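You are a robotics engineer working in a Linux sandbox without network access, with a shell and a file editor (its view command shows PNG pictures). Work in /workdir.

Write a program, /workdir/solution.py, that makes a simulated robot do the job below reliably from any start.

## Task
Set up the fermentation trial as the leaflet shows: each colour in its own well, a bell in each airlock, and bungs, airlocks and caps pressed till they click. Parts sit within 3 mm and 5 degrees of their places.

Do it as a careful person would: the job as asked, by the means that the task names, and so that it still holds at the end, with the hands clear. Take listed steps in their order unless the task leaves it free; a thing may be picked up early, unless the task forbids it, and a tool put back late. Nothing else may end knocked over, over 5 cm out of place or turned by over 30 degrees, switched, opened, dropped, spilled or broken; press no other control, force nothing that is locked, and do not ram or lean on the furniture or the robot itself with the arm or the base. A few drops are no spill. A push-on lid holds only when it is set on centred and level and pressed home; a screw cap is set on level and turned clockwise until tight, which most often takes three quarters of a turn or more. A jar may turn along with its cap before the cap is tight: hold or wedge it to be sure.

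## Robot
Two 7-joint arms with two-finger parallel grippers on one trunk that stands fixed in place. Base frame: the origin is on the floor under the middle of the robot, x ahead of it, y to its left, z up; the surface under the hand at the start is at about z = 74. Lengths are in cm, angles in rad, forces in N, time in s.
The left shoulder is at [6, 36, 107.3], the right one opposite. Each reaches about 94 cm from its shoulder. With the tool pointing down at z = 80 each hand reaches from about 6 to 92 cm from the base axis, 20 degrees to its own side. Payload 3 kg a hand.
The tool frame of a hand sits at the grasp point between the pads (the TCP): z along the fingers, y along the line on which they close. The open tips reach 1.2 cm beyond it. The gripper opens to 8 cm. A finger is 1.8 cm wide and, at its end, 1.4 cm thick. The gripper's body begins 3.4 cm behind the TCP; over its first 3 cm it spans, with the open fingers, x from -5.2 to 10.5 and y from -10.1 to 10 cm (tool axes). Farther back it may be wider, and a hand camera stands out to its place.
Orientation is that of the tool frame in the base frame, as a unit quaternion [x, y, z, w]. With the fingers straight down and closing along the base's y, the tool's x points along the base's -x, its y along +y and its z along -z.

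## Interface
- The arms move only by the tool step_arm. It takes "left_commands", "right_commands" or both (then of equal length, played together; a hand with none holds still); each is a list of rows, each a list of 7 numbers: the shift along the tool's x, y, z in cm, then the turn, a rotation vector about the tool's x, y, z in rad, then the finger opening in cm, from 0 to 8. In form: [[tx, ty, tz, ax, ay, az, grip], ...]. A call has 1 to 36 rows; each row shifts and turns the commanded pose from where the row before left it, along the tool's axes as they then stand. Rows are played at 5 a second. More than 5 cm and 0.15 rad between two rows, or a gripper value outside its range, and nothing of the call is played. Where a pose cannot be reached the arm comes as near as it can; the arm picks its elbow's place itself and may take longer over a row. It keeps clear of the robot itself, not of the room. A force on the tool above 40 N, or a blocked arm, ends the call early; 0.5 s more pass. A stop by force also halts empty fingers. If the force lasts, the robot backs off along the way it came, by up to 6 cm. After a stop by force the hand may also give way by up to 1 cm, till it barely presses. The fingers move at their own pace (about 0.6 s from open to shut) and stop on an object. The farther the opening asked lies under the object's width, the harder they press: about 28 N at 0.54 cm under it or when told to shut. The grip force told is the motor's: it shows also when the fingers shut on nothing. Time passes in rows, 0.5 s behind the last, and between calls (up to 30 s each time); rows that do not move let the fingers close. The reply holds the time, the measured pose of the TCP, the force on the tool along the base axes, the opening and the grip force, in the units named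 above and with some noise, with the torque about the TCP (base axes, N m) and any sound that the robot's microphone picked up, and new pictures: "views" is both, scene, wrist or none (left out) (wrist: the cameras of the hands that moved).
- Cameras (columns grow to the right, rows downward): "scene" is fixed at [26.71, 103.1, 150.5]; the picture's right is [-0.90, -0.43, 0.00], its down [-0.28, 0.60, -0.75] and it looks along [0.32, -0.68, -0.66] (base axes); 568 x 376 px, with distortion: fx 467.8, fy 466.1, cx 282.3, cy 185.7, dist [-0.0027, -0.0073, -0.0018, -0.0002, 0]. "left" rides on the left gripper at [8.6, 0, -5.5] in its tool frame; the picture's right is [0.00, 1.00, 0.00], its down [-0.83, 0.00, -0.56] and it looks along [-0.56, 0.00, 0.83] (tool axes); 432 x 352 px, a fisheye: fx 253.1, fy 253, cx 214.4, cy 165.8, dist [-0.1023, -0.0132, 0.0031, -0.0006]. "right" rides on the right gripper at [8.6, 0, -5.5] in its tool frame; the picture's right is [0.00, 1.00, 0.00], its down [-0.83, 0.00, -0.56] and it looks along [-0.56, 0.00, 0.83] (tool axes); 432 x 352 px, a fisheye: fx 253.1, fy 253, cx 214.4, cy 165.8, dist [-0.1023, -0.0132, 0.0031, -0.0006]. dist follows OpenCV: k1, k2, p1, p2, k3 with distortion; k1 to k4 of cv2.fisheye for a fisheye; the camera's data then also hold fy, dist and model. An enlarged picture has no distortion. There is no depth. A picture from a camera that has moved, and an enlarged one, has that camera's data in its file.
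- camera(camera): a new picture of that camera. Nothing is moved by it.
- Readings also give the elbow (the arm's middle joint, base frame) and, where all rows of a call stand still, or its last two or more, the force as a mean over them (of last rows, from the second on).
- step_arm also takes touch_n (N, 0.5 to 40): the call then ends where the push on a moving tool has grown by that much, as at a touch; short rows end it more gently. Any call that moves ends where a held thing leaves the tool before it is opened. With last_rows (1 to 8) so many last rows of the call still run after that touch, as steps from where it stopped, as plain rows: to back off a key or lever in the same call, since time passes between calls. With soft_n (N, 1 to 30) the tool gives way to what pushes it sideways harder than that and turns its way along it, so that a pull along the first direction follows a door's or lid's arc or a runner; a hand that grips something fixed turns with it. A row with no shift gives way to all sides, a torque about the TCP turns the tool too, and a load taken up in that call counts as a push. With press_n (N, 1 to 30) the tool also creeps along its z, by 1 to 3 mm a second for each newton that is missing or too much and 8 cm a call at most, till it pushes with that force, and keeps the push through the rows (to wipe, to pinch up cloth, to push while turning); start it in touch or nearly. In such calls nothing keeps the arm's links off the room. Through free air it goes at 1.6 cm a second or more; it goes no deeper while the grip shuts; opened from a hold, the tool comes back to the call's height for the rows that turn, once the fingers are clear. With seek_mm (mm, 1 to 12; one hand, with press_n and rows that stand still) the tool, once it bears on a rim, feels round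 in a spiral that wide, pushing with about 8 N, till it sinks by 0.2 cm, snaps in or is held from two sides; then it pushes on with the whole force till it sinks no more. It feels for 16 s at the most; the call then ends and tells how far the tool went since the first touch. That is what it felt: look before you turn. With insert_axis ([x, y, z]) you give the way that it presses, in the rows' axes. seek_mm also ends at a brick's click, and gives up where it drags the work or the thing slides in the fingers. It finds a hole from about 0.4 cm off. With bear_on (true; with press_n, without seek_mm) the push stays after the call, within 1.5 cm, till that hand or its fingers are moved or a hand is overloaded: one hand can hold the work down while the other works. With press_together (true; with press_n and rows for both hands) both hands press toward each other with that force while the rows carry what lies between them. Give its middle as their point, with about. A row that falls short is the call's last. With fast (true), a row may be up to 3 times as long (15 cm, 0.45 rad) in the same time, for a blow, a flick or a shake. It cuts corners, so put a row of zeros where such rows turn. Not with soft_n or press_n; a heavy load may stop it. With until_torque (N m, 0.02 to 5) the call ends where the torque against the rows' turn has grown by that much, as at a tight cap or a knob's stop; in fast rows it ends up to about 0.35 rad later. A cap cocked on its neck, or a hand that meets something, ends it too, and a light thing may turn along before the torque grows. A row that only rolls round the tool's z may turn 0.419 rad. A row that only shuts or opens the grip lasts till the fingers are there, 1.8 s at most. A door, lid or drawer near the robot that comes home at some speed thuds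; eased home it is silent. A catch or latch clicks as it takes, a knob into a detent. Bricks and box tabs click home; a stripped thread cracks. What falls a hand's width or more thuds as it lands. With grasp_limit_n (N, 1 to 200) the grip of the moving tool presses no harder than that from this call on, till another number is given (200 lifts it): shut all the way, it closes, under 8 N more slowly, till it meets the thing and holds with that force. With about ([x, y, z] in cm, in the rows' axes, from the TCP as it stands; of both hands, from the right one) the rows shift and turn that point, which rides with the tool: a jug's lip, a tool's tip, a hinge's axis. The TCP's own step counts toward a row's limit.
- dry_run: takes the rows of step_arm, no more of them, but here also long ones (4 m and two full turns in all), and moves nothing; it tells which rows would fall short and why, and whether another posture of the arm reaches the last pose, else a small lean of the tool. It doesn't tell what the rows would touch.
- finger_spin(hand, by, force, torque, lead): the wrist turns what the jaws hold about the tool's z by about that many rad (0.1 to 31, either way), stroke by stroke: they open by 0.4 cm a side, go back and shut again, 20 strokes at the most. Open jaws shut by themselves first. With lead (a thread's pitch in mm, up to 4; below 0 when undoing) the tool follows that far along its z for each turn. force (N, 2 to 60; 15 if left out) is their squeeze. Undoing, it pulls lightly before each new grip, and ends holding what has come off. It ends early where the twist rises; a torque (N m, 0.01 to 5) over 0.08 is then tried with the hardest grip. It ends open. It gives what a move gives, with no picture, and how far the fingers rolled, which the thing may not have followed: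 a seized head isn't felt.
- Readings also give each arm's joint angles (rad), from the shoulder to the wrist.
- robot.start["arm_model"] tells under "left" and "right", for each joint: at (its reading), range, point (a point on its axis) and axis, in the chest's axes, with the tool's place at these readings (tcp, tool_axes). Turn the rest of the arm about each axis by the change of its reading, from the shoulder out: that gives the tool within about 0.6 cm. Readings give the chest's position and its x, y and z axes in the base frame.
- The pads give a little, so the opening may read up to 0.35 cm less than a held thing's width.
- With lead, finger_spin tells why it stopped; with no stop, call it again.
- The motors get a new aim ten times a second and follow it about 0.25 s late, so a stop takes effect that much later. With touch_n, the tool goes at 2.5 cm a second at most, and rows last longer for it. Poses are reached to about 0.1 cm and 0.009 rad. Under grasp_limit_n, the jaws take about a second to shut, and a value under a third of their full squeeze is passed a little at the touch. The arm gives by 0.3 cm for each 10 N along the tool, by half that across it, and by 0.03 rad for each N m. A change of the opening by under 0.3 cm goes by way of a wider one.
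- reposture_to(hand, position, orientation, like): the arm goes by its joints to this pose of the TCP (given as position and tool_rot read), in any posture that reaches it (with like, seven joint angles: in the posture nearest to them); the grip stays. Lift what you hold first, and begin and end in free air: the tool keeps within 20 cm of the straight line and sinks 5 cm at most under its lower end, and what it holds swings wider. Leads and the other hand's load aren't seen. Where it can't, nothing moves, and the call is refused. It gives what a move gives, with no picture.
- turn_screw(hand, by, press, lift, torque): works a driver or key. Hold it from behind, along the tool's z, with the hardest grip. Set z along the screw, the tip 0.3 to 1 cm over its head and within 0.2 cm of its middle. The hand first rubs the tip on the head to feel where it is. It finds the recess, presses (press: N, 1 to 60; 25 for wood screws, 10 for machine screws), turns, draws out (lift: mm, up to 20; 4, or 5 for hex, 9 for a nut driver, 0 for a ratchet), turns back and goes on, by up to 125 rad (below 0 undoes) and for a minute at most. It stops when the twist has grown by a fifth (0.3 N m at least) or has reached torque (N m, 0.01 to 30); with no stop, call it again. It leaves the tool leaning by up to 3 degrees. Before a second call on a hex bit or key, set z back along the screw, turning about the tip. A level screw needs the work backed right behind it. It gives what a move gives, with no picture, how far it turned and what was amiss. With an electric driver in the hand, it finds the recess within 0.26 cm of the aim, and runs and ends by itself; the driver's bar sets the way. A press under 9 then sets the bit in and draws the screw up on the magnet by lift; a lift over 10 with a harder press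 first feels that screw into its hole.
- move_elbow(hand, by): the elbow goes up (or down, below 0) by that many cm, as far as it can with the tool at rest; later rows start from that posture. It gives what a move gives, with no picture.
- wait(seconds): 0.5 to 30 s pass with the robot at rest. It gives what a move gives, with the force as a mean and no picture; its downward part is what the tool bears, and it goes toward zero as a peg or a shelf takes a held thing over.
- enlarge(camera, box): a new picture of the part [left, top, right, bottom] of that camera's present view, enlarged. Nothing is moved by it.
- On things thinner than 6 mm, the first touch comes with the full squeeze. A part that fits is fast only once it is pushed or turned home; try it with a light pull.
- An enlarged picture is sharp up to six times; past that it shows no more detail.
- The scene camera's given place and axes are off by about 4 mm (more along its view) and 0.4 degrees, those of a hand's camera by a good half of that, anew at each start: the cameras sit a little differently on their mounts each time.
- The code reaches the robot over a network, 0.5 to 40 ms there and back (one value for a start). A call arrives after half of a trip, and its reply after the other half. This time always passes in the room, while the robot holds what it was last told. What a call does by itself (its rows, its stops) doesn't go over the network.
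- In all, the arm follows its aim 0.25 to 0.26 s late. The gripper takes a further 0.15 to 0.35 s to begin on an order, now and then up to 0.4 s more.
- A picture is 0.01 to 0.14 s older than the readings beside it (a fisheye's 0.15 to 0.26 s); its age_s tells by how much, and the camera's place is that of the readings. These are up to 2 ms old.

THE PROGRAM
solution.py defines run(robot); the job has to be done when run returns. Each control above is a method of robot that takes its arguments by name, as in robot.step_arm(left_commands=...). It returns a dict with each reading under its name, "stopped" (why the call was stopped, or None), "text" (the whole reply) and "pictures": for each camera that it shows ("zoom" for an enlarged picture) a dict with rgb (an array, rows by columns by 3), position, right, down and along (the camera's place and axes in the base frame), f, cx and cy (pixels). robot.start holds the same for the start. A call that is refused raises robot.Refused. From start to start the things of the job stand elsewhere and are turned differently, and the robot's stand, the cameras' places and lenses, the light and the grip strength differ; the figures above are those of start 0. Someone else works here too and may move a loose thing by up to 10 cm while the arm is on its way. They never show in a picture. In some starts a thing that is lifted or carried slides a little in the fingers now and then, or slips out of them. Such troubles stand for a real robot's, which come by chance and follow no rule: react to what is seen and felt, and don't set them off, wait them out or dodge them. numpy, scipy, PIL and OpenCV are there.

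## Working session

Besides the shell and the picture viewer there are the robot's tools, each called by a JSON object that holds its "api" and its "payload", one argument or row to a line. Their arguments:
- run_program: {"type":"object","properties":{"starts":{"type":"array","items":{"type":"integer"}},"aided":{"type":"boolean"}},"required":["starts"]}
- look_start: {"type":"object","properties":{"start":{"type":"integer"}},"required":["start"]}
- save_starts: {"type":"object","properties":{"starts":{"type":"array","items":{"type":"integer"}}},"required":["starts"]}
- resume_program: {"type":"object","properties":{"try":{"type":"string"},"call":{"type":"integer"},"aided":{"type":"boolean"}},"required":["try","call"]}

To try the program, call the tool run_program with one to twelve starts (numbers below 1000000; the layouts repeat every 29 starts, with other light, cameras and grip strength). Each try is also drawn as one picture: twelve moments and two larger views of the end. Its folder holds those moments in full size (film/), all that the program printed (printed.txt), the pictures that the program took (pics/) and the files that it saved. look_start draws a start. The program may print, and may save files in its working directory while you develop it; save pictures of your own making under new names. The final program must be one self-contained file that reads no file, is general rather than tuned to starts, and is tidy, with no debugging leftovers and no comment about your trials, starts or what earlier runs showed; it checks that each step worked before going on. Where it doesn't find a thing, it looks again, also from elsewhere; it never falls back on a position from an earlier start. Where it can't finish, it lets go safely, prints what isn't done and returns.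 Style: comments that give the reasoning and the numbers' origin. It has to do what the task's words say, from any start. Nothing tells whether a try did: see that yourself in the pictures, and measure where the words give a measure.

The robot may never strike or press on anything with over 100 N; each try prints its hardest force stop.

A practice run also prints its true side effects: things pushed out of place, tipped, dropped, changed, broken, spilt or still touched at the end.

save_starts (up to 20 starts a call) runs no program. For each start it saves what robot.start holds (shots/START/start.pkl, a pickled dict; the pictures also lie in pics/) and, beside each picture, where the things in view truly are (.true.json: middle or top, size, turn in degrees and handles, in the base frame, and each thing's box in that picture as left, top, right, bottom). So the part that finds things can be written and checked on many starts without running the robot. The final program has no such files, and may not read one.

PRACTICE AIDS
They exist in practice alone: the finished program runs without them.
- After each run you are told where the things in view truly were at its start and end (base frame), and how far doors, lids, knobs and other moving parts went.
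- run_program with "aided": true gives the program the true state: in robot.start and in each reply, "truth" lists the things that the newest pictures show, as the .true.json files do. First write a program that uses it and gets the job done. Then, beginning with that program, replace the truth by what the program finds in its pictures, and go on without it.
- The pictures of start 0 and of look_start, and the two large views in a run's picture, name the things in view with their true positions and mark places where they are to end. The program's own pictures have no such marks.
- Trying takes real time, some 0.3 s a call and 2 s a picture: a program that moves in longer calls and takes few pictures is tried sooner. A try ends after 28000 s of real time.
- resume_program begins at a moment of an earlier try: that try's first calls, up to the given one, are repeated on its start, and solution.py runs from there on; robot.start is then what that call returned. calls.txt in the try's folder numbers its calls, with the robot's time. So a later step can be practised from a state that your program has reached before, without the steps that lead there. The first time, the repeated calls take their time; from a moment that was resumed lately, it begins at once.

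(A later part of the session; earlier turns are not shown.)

```bash
cd /workdir/dev; cat src/30_measure.py src/40_arm.py
```

```text
# ---------------------------------------------------------------- measuring by edges
# An edge sample is a row: a point (3), the edge's direction (3), a direction into the
# material that it bounds (3), and that material.

def edge_rows(points, along, inward, material):
    columns = [np.broadcast_to(part, points.shape) for part in (points, along, inward)]
    return np.column_stack(columns + [np.broadcast_to(material, len(points))])


def line_edge(start, end, inward, material, spacing):
    start, end = np.array(start, float), np.array(end, float)
    count = max(1, int(norm(end - start) / spacing))
    points = start + (np.arange(count)[:, None] + 0.5) / count * (end - start)
    return edge_rows(points, unit(end - start), inward, material)


def ring_edge(x, z, radius, material, inside):
    radial = circle(max(10, int(12 * radius)))
    return edge_rows([x, 0, z] + radius * radial, np.cross(UP, radial), -radial if inside else radial, material)


def round_edges(part, eye):
    """Outlines and colour borders of a round part, for an eye given in the part's frame."""
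    profile = PROFILES[part.kind]
    materials = np.where(profile[:, 2] == TINT, part.colour, profile[:, 2])
    slopes = unit(np.diff(profile[:, :2], axis=0))
    rows = []
    for i in range(1, len(profile) - 1):
        (radius, z, _), radial = profile[i], circle(max(12, int(26 * profile[i, 0])))
        points = radius * radial + z * UP
        below, above = (radial * dr + dz * UP for dr, dz in slopes[i - 1:i + 1])
        seen_below, seen_above = (dot(radial * dz - dr * UP, eye - points) > 0 for dr, dz in slopes[i - 1:i + 1])
        border = materials[i - 1] != materials[i] or materials[i] == CLEAR
        use_below = seen_below & (~seen_above | (materials[i - 1] < materials[i]))
        rows.append(edge_rows(points, np.cross(UP, radial), np.where(use_below[:, None], -below, above),
                              np.where(use_below, materials[i - 1], materials[i]))
                    [(seen_below != seen_above) | (border & seen_below)])
        # The two lines along which the sight grazes the face above this circle.
        (dr, dz), (next_radius, next_z, _) = slopes[i], profile[i + 1]
        grazing = (radius + dr / max(dz, 1e-6) * (eye[2] - z)) / max(norm(eye[:2]), 1e-6)
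        if next_z - z > 0.4 and abs(grazing) < 0.95:
            for side in (-1, 1):
                angle = np.arctan2(eye[1], eye[0]) + side * np.arccos(grazing)
                out = np.array([np.cos(angle), np.sin(angle), 0])
                rows.append(line_edge(radius * out + z * UP, next_radius * out + next_z * UP, -out, materials[i], 0.25))
    rows = np.vstack(rows)
    path = rows[:, None, :3] + unit(eye - rows[:, None, :3]) * np.arange(0.1, 12, 0.15)[:, None]
    width = np.interp(path[..., 2], profile[1:-1, 1], profile[1:-1, 0], left=0, right=0)
    return rows[~(norm(path[..., :2]) < width - 0.04).any(1)]      # not behind the part itself


def strip_edges(half_length, half_width, z):
    return [row for side in (-1, 1) for row in (
        line_edge((1 - half_length, side * half_width, z), (half_length - 1, side * half_width, z), (0, -side, 0), PALE, 0.8),
        line_edge((side * half_length, 1 - half_width, z), (side * half_length, half_width - 1, z), (-side, 0, 0), PALE, 0.4))]


def edges_of(thing, eye):
    if thing.kind in PROFILES:
        return round_edges(thing, local(thing.pose, eye))
    if thing.kind == "block":
        rows = [ring_edge(x, BLOCK_TOP, radius, colour, radius == RING[1])
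                for x, colour in zip(WELLS, thing.rings) for radius in RING]
    elif thing.kind == "plate":
        rows = strip_edges(*PLATE) + [ring_edge(x, PLATE[2], radius, PALE, False)
                                      for places, radius in ((WELLS, NECK_HOLE), (PINS, PIN_HOLE)) for x in places]
    elif thing.kind == "rack":
        rows = strip_edges(9.5, 2.0, 3.3)
    else:
        up_sheet = SHEET[:3, 1]
        rows = [line_edge((-21, 0, 0), (21, 0, 0), up_sheet, PALE, 0.8)] + [
            line_edge((x, 0, 0), (x, 0, 0) + 20 * up_sheet, (-np.sign(x), 0, 0), PALE, 0.8) for x in (-21, 21)]
    return np.vstack(rows)


def visible_edges(thing, view, others):
    """The thing's edge samples, in the base frame, that nothing hides from the view."""
    rows = edges_of(thing, view.eye)
    rows[:, :3] = carry(thing.pose, rows[:, :3])
    rows[:, 3:9] = (rows[:, 3:9].reshape(-1, 3) @ thing.pose[:3, :3].T).reshape(-1, 6)
    sight = rows[:, :3] - view.eye
    solids = view.hand + [solid for other in others for solid in other.solids()]
    hidden = blocked(solids, view.eye, unit(sight), 0.08, norm(sight) - 0.3)
    return rows[~hidden & view.contains(view.project(rows[:, :3]), 4)]


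def edge_evidence(view, rows, reach):
    """Look across each edge sample, reach cm to both sides.

    Returns the samples' pixels and normals, the offsets looked at (in pixels), and for each
    sample and offset how much an edge of the right kind shows there (0 to 1).
    """
    pixels = view.project(rows[:, :3])
    along = unit(view.project(rows[:, :3] + 0.01 * rows[:, 3:6]) - pixels)
    normals = along[:, ::-1] * [1, -1]
    normals *= -np.sign(dot(view.project(rows[:, :3] + 0.01 * rows[:, 6:9]) - pixels, normals) + 1e-9)[:, None]
    count = int(2 * reach * view.scale(rows[:, :3].mean(0))) + 12
    offsets = np.arange(-count, count + 1) * 0.5
    across = pixels[:, None] + offsets[:, None] * normals[:, None]
    rgb = sum(view.colours(across + aside * along[:, None]) for aside in (-1.5, 0, 1.5)) / 3
    slope = norm(ndimage.gaussian_filter1d(rgb, 1.5, axis=1, order=1)) * 2

    # Going outwards, the sample's material has to fade: by hue, by darkness or by paleness.
    hue, light = hues(rgb), np.log(rgb[..., 2] + rgb[..., 1] + 20)
    material = rows[:, 9:]
    signal = np.select([material == colour for colour in COLOUR_NAMES] + [material == DARK],
                       [hue[colour] for colour in COLOUR_NAMES] + [-light / 0.25], light / 0.08)
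    fade = np.roll(signal, 5, 1) - np.roll(signal, -5, 1)
    fade = np.where(material == CLEAR, np.abs(fade) * 2, fade)
    peak = (slope >= np.roll(slope, 1, 1)) & (slope > np.roll(slope, -1, 1)) & view.contains(across, 2)
    evidence = peak * np.clip(fade, 0, 1) * slope / (slope + 1.5)      # grain gives slopes of about 1
    evidence[:, :5] = evidence[:, -5:] = 0
    before, after = np.roll(slope, 1, 1), np.roll(slope, -1, 1)
    exact = offsets + 0.25 * (after - before) / np.maximum(2 * slope - before - after, 1e-6)
    return pixels, normals, np.where(peak, exact, offsets), evidence


class Fit:
    """Moves a thing, within a given spread, until its edges lie on those in the views.

    The six unknowns are a shift and a turn in the axes of `frame`; `spread` holds their
    standard deviations.  With `camera`, that camera's error on its mount is fitted as well.
    """

    def __init__(self, thing, views, spread, others=(), frame=None, camera=None):
        self.thing, self.views, self.others, self.camera = thing.at(thing.pose), views, others, camera
        self.frame = shift(*thing.middle()) if frame is None else frame
        self.start = np.linalg.inv(self.frame) @ thing.pose
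        # A hand camera sits about 0.2 cm and 0.25 degrees off its stated place.
        self.spread = np.maximum(np.r_[spread, [0.25] * 3 + [0.006] * 3 if camera else []], 1e-4)
        self.state = np.zeros(len(self.spread))
        random = np.random.default_rng(0)
        for share in (1.0, 0.4, 0.15):
            self._search(share * self.spread * random.standard_normal((3000, len(self.state))))
        for tolerance in (3, 2, 1.3, 1, 1):
            self._refine(tolerance)
        self._apply(self.state)
        self.pose = self.thing.pose

    def _apply(self, state):
        self.thing.pose = self.frame @ motion(state[:3], state[3:6]) @ self.start
        if self.camera:
            self.camera.correction = motion(state[6:9], state[9:])

    def _look(self, view, reach):
        """Edge evidence at the present state, and how each unknown moves the samples across their edges."""
        self._apply(self.state)
        rows = visible_edges(self.thing, view, self.others)
        if len(rows) < 8:
            return None
        pixels, normals, offsets, evidence = edge_evidence(view, rows, reach)
        own, gradient = local(self.thing.pose, rows[:, :3]), []
        for nudge in np.eye(len(self.state)) * 1e-4:
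            self._apply(self.state + nudge)
            gradient.append(dot(view.project(carry(self.thing.pose, own)) - pixels, normals) / 1e-4)
        # An edge counts as met within a pixel, or within the 0.03 cm to which sizes are known.
        return np.transpose(gradient), offsets, evidence, max(1.0, 0.03 * view.scale(self.thing.middle()))

    def _looks(self, reach):
        return [look for look in (self._look(view, reach) for view in self.views) if look]

    def _search(self, steps):
        """Take the best of many random steps, so that no stray edge nearby catches the fit."""
        steps[0] = 0
        score = np.zeros(len(steps))
        samples = 0
        for gradient, offsets, evidence, slack in self._looks(3 * steps[:, :3].std(0).max() + 0.3):
            moved = steps @ gradient.T
            blur = 2 * max(slack, 0.15 * np.sqrt((moved ** 2).mean()))
            soft = np.minimum(ndimage.gaussian_filter1d(evidence, blur, axis=1, mode="constant") * 2.5 * blur, 1)
            index = np.clip(np.rint(2 * moved).astype(int) + offsets.shape[1] // 2, 0, offsets.shape[1] - 1)
            score += soft[np.arange(len(soft)), index].sum(1)
            samples += len(soft)
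        prior = (((self.state + steps) / self.spread) ** 2).sum(1)
        self.state = self.state + steps[np.argmax(score / max(samples, 1) - 0.008 * prior)]

    def _refine(self, tolerance):
        """One step of weighted least squares towards the nearest edges."""
        information, pull = np.diag(self.spread ** -2.0), -self.state / self.spread ** 2
        met = []
        for gradient, offsets, evidence, slack in self._looks(0.3):
            weights = evidence * np.exp(-0.5 * (offsets / (1.3 * tolerance * slack)) ** 2)
            nearest = np.arange(len(weights)), weights.argmax(1)
            # Neighbouring samples share their errors: a view is worth about 30 free ones.
            weight = weights[nearest] * min(1, 30 / len(weights)) / (0.5 * slack) ** 2
            information += gradient.T @ (gradient * weight[:, None])
            pull += gradient.T @ (weight * offsets[nearest])
            met += list(weights[nearest] > 0.25)
        self.state = self.state + np.linalg.solve(information, pull)
        self.samples, self.support = len(met), np.mean(met) if met else 0.0


# ---------------------------------------------------------------- reach and clearance

# Link lengths and joint ranges, from the robot's arm model.
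UPPER_ARM, FOREARM, WRIST_OFFSET, WRIST_TO_TCP = 32.66, 39.27, 8.8, 20.7
FOREARM_KINK = np.radians(12.1)       # between the line elbow-wrist and the fifth joint's axis
LONGEST = 71.3                        # shoulder to wrist; the arm is quite straight at 71.9
BEND_RANGE, ROLL_RANGE = (-0.576, 3.124), (-3.648, 2.077)      # joints 6 and 7
LINK_RADIUS = 6.0

Posture = namedtuple("Posture", "strain roll wrist elbow")


def ramp(value, start, end):
    """0 up to start, growing to 1 at end and infinite beyond."""
    share = np.maximum((value - start) / (end - start), 0)
    return np.where(share > 1, np.inf, share ** 2)


def postures(side, tools):
    """The easiest posture of the left (side 1) or right (-1) arm for each tool pose.

    Each angle of the last joint fixes the wrist's place, and with it the elbow's.  Strain
    grows near the arm's limits and with an elbow swung aside; it is infinite out of reach.
    """
    roll = np.linspace(ROLL_RANGE[0] + 0.1, ROLL_RANGE[1] - 0.1, 111)[:, None]
    x, y, z, tcp = (tools[:, None, :3, i] for i in range(4))
    offset = -np.cos(roll) * x - side * np.sin(roll) * y
    wrist = tcp - WRIST_TO_TCP * z - WRIST_OFFSET * offset
    line = wrist - [6.0, 36.0 * side, 107.3]
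    length, line = norm(line), unit(line)
    spread = np.arccos(np.clip((FOREARM ** 2 + length ** 2 - UPPER_ARM ** 2) / (2 * FOREARM * length), -1, 1))
    ratio = np.cos(spread + FOREARM_KINK) / np.hypot(dot(z, line), dot(offset, line))
    bend = np.arctan2(dot(offset, line), dot(z, line)) - np.arccos(np.clip(ratio, -1, 1))
    axis = np.cos(bend)[..., None] * z + np.sin(bend)[..., None] * offset
    raised = unit(line * dot(axis, line)[..., None] - axis)
    swing = np.arccos(np.clip(dot(raised, unit(UP - line * line[..., 2:])), -1, 1))
    strain = (np.where(ratio > 1, np.inf, 0) + 3 * ramp(swing, 0, 1.1) + 2 * ramp(length, 67, LONGEST)
              + ramp(-length, -36, -26) + 2 * ramp(-bend, -0.5, -BEND_RANGE[0] - 0.15)
              + ramp(np.abs(roll[:, 0] - np.mean(ROLL_RANGE)), 2.3, 2.8))
    elbow = wrist + FOREARM * (np.sin(spread)[..., None] * raised - np.cos(spread)[..., None] * line)
    best = np.arange(len(tools)), strain.argmin(1)
    return Posture(strain[best], roll[best[1], 0], wrist[best], elbow[best])


def surface(solids, spacing):
    """Points spread over the faces of solids."""
    clouds = []
    for solid in solids:
        axes = [np.linspace(-1, 1, int(np.ceil(2 * half / spacing)) + 1) for half in solid.half]
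        grid = np.stack(np.meshgrid(*axes), -1).reshape(-1, 3)
        points = grid[np.abs(grid).max(1) == 1] * solid.half
        if solid.rounding:
            points[:, :2] = unit(points[:, :2]) * np.minimum(norm(points[:, :2]), solid.rounding)[:, None]
        clouds.append(carry(solid.pose, points))
    return np.vstack(clouds)


BODY_POINTS = surface(HAND_BODY, 1.4)
AMPLE = 4.0     # room beyond this is of no interest


def clearance(points, things):
    """Least distance to the things, up to AMPLE, for each of a stack of point clouds."""
    centres = points.mean(1)
    radii = norm(points - centres[:, None]).max(1)
    room = np.full(len(points), AMPLE)
    for solid in (solid for thing in things for solid in thing.solids()):
        near = distance(solid, centres) < radii + room
        if near.any():
            room[near] = np.minimum(room[near], distance(solid, points[near]).min(1))
    return room


def arm_clearance(tools, posture, things):
    """Room around the hand's body, the wrist and the forearm."""
    body = carry(tools, BODY_POINTS)
    flange = carry(tools, np.array([[0, 0, -17.0], [0, 0, -WRIST_TO_TCP - 2]]))
    forearm = np.linspace(posture.wrist, posture.elbow, 10, axis=1)
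    links = np.concatenate([flange, forearm], 1)
    room = np.minimum(body[..., 2].min(1), links[..., 2].min(1) - LINK_RADIUS) - TABLE_Z
    for solid in (solid for thing in things for solid in thing.solids()):
        room = np.minimum(room, distance(solid, links).min(1) - LINK_RADIUS)
    return np.minimum(room, clearance(body, things))


def swing_and_twist(tool):
    """A tool's orientation as a lean of its axis (rotation vector) after a turn about the vertical."""
    axis = np.cross(-UP, tool[:3, 2])
    swing = unit(axis) * np.arctan2(norm(axis), -tool[2, 2])
    rest = motion((0, 0, 0), -swing) @ tool @ FINGERS_DOWN
    return swing, np.degrees(np.arctan2(rest[1, 0], rest[0, 0]))


def crossings(side, start, end):
    """Paths from over start to over end, the low and direct ones first."""
    (swing_a, twist_a), (swing_b, twist_b) = swing_and_twist(start), swing_and_twist(end)
    short = (twist_b - twist_a + 180) % 360 - 180
    a, b = start[:3, 3], end[:3, 3]
    inward = unit(np.array([35, 25 * side, 0]) - (a + b) / 2 * [1, 1, 0])
    for bulge, rise in sorted(itertools.product((0, 10, 22), (0, 3, 6, 9, 13, 17, 22, 28)), key=sum):
        over_a, over_b = (np.r_[point[:2], max(point[2], min(a[2], b[2]) + rise)] for point in (a, b))
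        for twist in (short, short - 360 * np.sign(short)):
            count = int(max(norm(over_b - over_a) / 3, abs(twist) / 8, norm(swing_b - swing_a) / 0.13, bulge)) + 2
            path = []
            for share in np.linspace(0, 1, count):
                place = over_a + share * (over_b - over_a) + inward * bulge * np.sin(np.pi * share)
                path.append(motion(place, swing_a + share * (swing_b - swing_a))
                            @ turn("z", twist_a + share * twist) @ FINGERS_DOWN)
            yield np.array(path)


# ---------------------------------------------------------------- moving an arm

class Trouble(Exception):
    """A step went wrong; the job looks again and makes another attempt."""


class Arm:
    def __init__(self, robot, name):
        self.robot, self.name = robot, name
        self.side = 1 if name == "left" else -1
        self.camera = Camera()
        self.grip = 8.0
        self.held = None        # the held thing, its pose in the tool frame
        self._read(robot.start)
        self.first_view = self._view(robot.start["pictures"][name])
        # Rows add to the commanded pose, which the hand misses by some 0.05 cm and 0.004 rad,
        # anew in each call.  So that pose is estimated over several calls; doubt is the
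        # variance of its place and turn in units of one such miss.
        self.command, self.doubt = self.tool, np.ones(2)

    def _read(self, reply):
        self.reply = reply
        self.tool = motion(reply[f"{self.name}_position"],
                           Rotation.from_quat(reply[f"{self.name}_tool_rot"]).as_rotvec())
        self.opening = reply[f"{self.name}_opening"]
        self.roll = reply[f"{self.name}_joint angles"][6]

    def _view(self, picture):
        return View(picture, self.camera, self.tool, self.opening)

    def play(self, poses, pace=4.8, **options):
        """Go through the poses at pace cm a row; returns why the arm stopped early, or None."""
        rows, last = [], self.command
        for pose in poses:
            spin = rotation_vector(np.linalg.inv(last) @ pose)
            way = pose[:3, 3] - last[:3, 3]
            count = max(1, int(np.ceil(max(norm(way) / pace, norm(spin) / 0.145))))
            for _ in range(count):
                row = np.r_[way @ last[:3, :3], spin] / count
                last = last @ motion(row[:3], row[3:])
                rows.append((row, last))
        for first in range(0, len(rows), 36):
            batch = rows[first:first + 36]
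            commands = {f"{self.name}_commands": [[*map(float, row), float(self.grip)] for row, _ in batch]}
            self._read(self.robot.step_arm(views="none", **commands, **options))
            self._track(batch[-1][1], bool(self.reply["stopped"]) or "press_n" in options)
            if self.reply["stopped"]:
                return self.reply["stopped"]
        return None

    def _track(self, aimed, interrupted):
        travel = norm(aimed[:3, 3] - self.command[:3, 3])
        self.doubt = self.doubt + [0.05 + self.doubt[1] * (travel / 12) ** 2, 0.05]
        miss = np.linalg.inv(aimed) @ self.tool
        if interrupted or norm(miss[:3, 3]) > 0.5 or norm(rotation_vector(miss)) > 0.03:
            self.command, self.doubt = self.tool, np.ones(2)
            return
        gain = self.doubt / (self.doubt + 1)
        self.command = aimed @ motion(gain[0] * miss[:3, 3], gain[1] * rotation_vector(miss))
        self.doubt = gain

    def move(self, *poses, **options):
        """A move that nothing should stop."""
        stopped = self.play(poses, **options)
        if stopped or norm(self.tool[:3, 3] - poses[-1][:3, 3]) > 1.0:
            raise Trouble(f"the {self.name} arm stopped short ({stopped})")

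        self.grip = min(opening, 8.0)
        self.play([self.command])

    def outline(self):
        """Points on the fingers and on what they hold, in the tool frame."""
        return surface(finger_solids(max(self.grip, self.opening)) + (self.held.solids() if self.held else []), 1.2)

    def route(self, target, things):
        """Poses up, across and down to the target that keep clear of the things; or None."""
        outline = self.outline()
        for path in crossings(self.side, self.command, target):
            points = carry(path, outline)
            if points[..., 2].min() < TABLE_Z + 2.5:
                continue
            posture = postures(self.side, path)
            # The last joint has less than a full turn, so only one way round may be open.
            if np.isinf(posture.strain).any() or np.abs(np.diff(np.r_[self.roll, posture.roll])).max() > 1.0:
                continue
            if min(clearance(points, things).min(), arm_clearance(path, posture, things).min()) > 1.8:
                # Poses are doubled at the corners, so that the lagging arm does not cut them.
                return [path[0], path[0], *path[1:], path[-1], target]
        return None

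    def travel(self, target, things, grip=None):
        poses = self.route(target, things)
        if poses is None:
            raise Trouble(f"the {self.name} arm has no clear way")
        self.move(*poses)
        if grip is not None and abs(grip - self.grip) > 0.05:
            self.set_grip(grip)

    def settle(self):
        """Pictures are up to 0.26 s old and the arm creeps for a second after a move."""
        self._read(self.robot.wait(seconds=1.0))

    def look(self):
        return self._view(self.robot.camera(camera=self.name)["pictures"][self.name])

    def view_from(self, tool):
        """What the camera would have in sight with the hand there."""
        view = copy.copy(self.first_view)
        view.mount = tool @ np.linalg.inv(view.tool) @ view.mount
        view.hand = placed(tool, finger_solids(self.opening) + HAND_BODY[:1])
        return view

    def zoom(self, points, margin):
        """An enlarged picture of the square around the points, with margin cm to spare."""
        view = self.view_from(self.tool)
        pixels = view.project(points)
        low, high = pixels.min(0), pixels.max(0)
        size = (high - low).max() + 2 * margin * view.scale(points.mean(0))
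        size = np.clip(size, 72, 330)      # 72 px is the sharp limit, six times
        corner = np.clip((low + high - size) / 2, 0, view.size - size)
        area = [int(n) for n in (*corner, *(corner + size))]
        return self._view(self.robot.enlarge(camera=self.name, box=area)["pictures"]["zoom"])
```

```bash
cd /workdir/dev; cat src/50_plan.py
```

```text
# ---------------------------------------------------------------- choosing grasps

# How each part goes in: what it sits on, the height of its seat over that thing's frame, how
# far above the seat it can first touch, and the push at which to stop.  Bungs and airlocks
# click at about 6 N and caps at up to 16 N; the others only have to be felt to arrive.
Joint = namedtuple("Joint", "base height entry push clicks")
JOINTS = {
    "bottle": Joint("block", 0.8, 2.2, 4, False),
    "plate": Joint("block", 9.8, 2.75, 7, False),
    "bung": Joint("bottle", 10.15, 1.6, 10, True),
    "airlock": Joint("bung", 0.93, 2.17, 10, True),
    "bell": Joint("airlock", 3.55, 3.8, 2.5, False),
    "cap": Joint("airlock", 6.6, 0.8, 20, True),
}

# Where the fingers take a round part: its width there, the middle of that stretch, and the
# lowest height that they may reach without touching what the part goes into.
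Handle = namedtuple("Handle", "width middle lowest")
HANDLES = {
    "bottle": Handle(3.13, 10.5, 9.6),
    "bung": Handle(3.29, 2.35, 1.65),
    "airlock": Handle(3.28, 5.2, 4.8),
    "bell": Handle(2.24, 1.45, 1.65),
    "cap": Handle(4.1, 0.7, 0.13),
}

# pose: the tool in the part's frame; final: the part can be seated with this grasp.
Grasp = namedtuple("Grasp", "pose width opening cost final")
Move = namedtuple("Move", "cost arm grasp tool roll")
HOVER = 7.0     # from this far above a grasp the part is in the middle of the picture


def finger_reach(tilt):
    """How far below the TCP the fingers end when the tool is tilted about its closing line."""
    return TIP * np.cos(np.radians(tilt)) + FINGER_HALF_WIDTH * abs(np.sin(np.radians(tilt)))


def grasps_of(part):
    """A positive tilt raises the camera's side of the hand.  Tilting outwards adds reach."""
    def leaning(height, tilt):
        return shift(z=height) @ turn("y", tilt) @ FINGERS_DOWN

    if part.kind == "plate":
        across = [Grasp(leaning(0.08 + finger_reach(tilt), tilt), 5.5, 7.3, (tilt / 15) ** 2, True) for tilt in (0, 10, 20)]
        # With a finger in each of two neck holes the hand can lean outwards and stays narrow
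        # across the plate; that serves to fetch it from afar or from beside the block.
        return across + [
            Grasp(shift(x=web, y=tilt / 120) @ turn("z", 90) @ leaning(0.08 + finger_reach(tilt), tilt),
                  5.1, 6.6, 1 + (tilt / 25) ** 2, False)
            for web in (-4.25, 4.25) for tilt in (-20, -10, 0, 10, 20, 30, 40)]
    width, middle, lowest = HANDLES[part.kind]
    upright = part.pose[2, 2] > 0.7
    # A part that lies on the table is too low for the fingers to reach past its axis.
    backs = (0,) if upright else (0, 0.35, 0.7)
    final = [Grasp(leaning(lowest + finger_reach(tilt), tilt) @ shift(z=-back), width, width + 1.7,
                   (tilt / 30) ** 2 + 2 * back, True) for tilt in range(-50, 51, 10) for back in backs]
    return final if upright else final + [
        Grasp(leaning(middle, side * tilt) @ shift(z=-back), width, width + 1.7, ((tilt - 90) / 40) ** 2 + back, False)
        for side in (-1, 1) for tilt in range(60, 151, 15) for back in backs]


def spins_of(part):
    """The turns about its own axis that leave a part as it is."""
    return np.array([turn("z", angle) for angle in range(0, 360, 180 if part.kind == "plate" else 10)])


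def crowding(room, least):
    return np.where(room < least, np.inf, 1.5 / np.maximum(room, least) - 1.5 / AMPLE)


def rate_tools(arm, part, grasp, tools, things, straddled=()):
    """Cost of having the hand at each tool pose on the part, and the last joint's angle there."""
    posture = postures(arm.side, tools)
    cost = posture.strain + 0.3 * postures(arm.side, shift(z=HOVER) @ tools).strain
    fingers = carry(tools, surface(finger_solids(grasp.opening), 0.9))
    cost[fingers[..., 2].min(1) < TABLE_Z + 0.02] = np.inf
    open_ = np.isfinite(cost)
    if open_.any():
        reachable = Posture(*(values[open_] for values in posture))
        # The least room allows for places known to 0.3 cm and for the spacing of the points.
        cost[open_] += crowding(arm_clearance(tools[open_], reachable, things + [part]), 0.8)
        cost[open_] += 0.5 * crowding(clearance(fingers[open_], [t for t in things if t not in straddled]), 0.45)
    return cost, posture.roll


def best_move(arm, part, grasp, things, straddled=(), roll=None):
    """The best way round for this grasp on the part, or None; roll is the joint angle to stay near."""
    tools = part.pose @ spins_of(part) @ grasp.pose
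    cost, rolls = rate_tools(arm, part, grasp, tools, things, straddled)
    cost += 0.12 * np.abs(rolls - (arm.roll if roll is None else roll))
    best = cost.argmin()
    return Move(cost[best], arm, grasp, tools[best], rolls[best]) if np.isfinite(cost[best]) else None


def cheapest(moves):
    return min((move for move in moves if move), key=lambda move: move.cost, default=None)


def possible_picks(arms, part, things, final_only=False):
    moves = (best_move(arm, part, grasp, things) for arm in arms for grasp in grasps_of(part)
             if grasp.final or not final_only)
    return sorted((move._replace(cost=move.cost + move.grasp.cost) for move in moves if move), key=lambda move: move.cost)


def best_transfer(picks, goal, things, straddled=()):
    """The pick with which the part is best brought to the goal in one go, with the cost of both ends."""
    best = None
    for pick in picks:
        if best and pick.cost > best.cost:
            break
        put = best_move(pick.arm, goal, pick.grasp, things, straddled, pick.roll)
        best = cheapest([best, put and pick._replace(cost=pick.cost + put.cost)])
    return best


def free_places(part, things, table):
    """Poses in which the part could rest on open table within easy reach, the best first."""
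    if part.kind == "plate":
        rests = [shift(z=TABLE_Z) @ turn("z", heading) for heading in range(0, 180, 30)]
    elif part.pose[2, 2] > 0.7:
        rests = [resting(part.kind, "upright")]
    else:
        rests = [resting(part.kind, "lying", heading) for heading in range(0, 360, 45)]
    poses = np.array([shift(x, y) @ rest for x in range(34, 70, 4) for y in range(-44, 45, 4) for rest in rests])
    points = carry(poses, surface(SOLIDS[part.kind], 2.0))
    # Room is measured out to 12 cm, which is what the hand needs all round.
    room = np.min([distance(solid, points).min(1) for thing in things for solid in thing.solids()], 0)
    room = np.minimum(room, table.inside(points).min(1) - 2)
    merit = np.minimum(room, 12) - 0.12 * norm(poses[:, :2, 3] - [52, 0])
    return [part.at(poses[i]) for i in np.argsort(-merit) if room[i] > 3.5]
```

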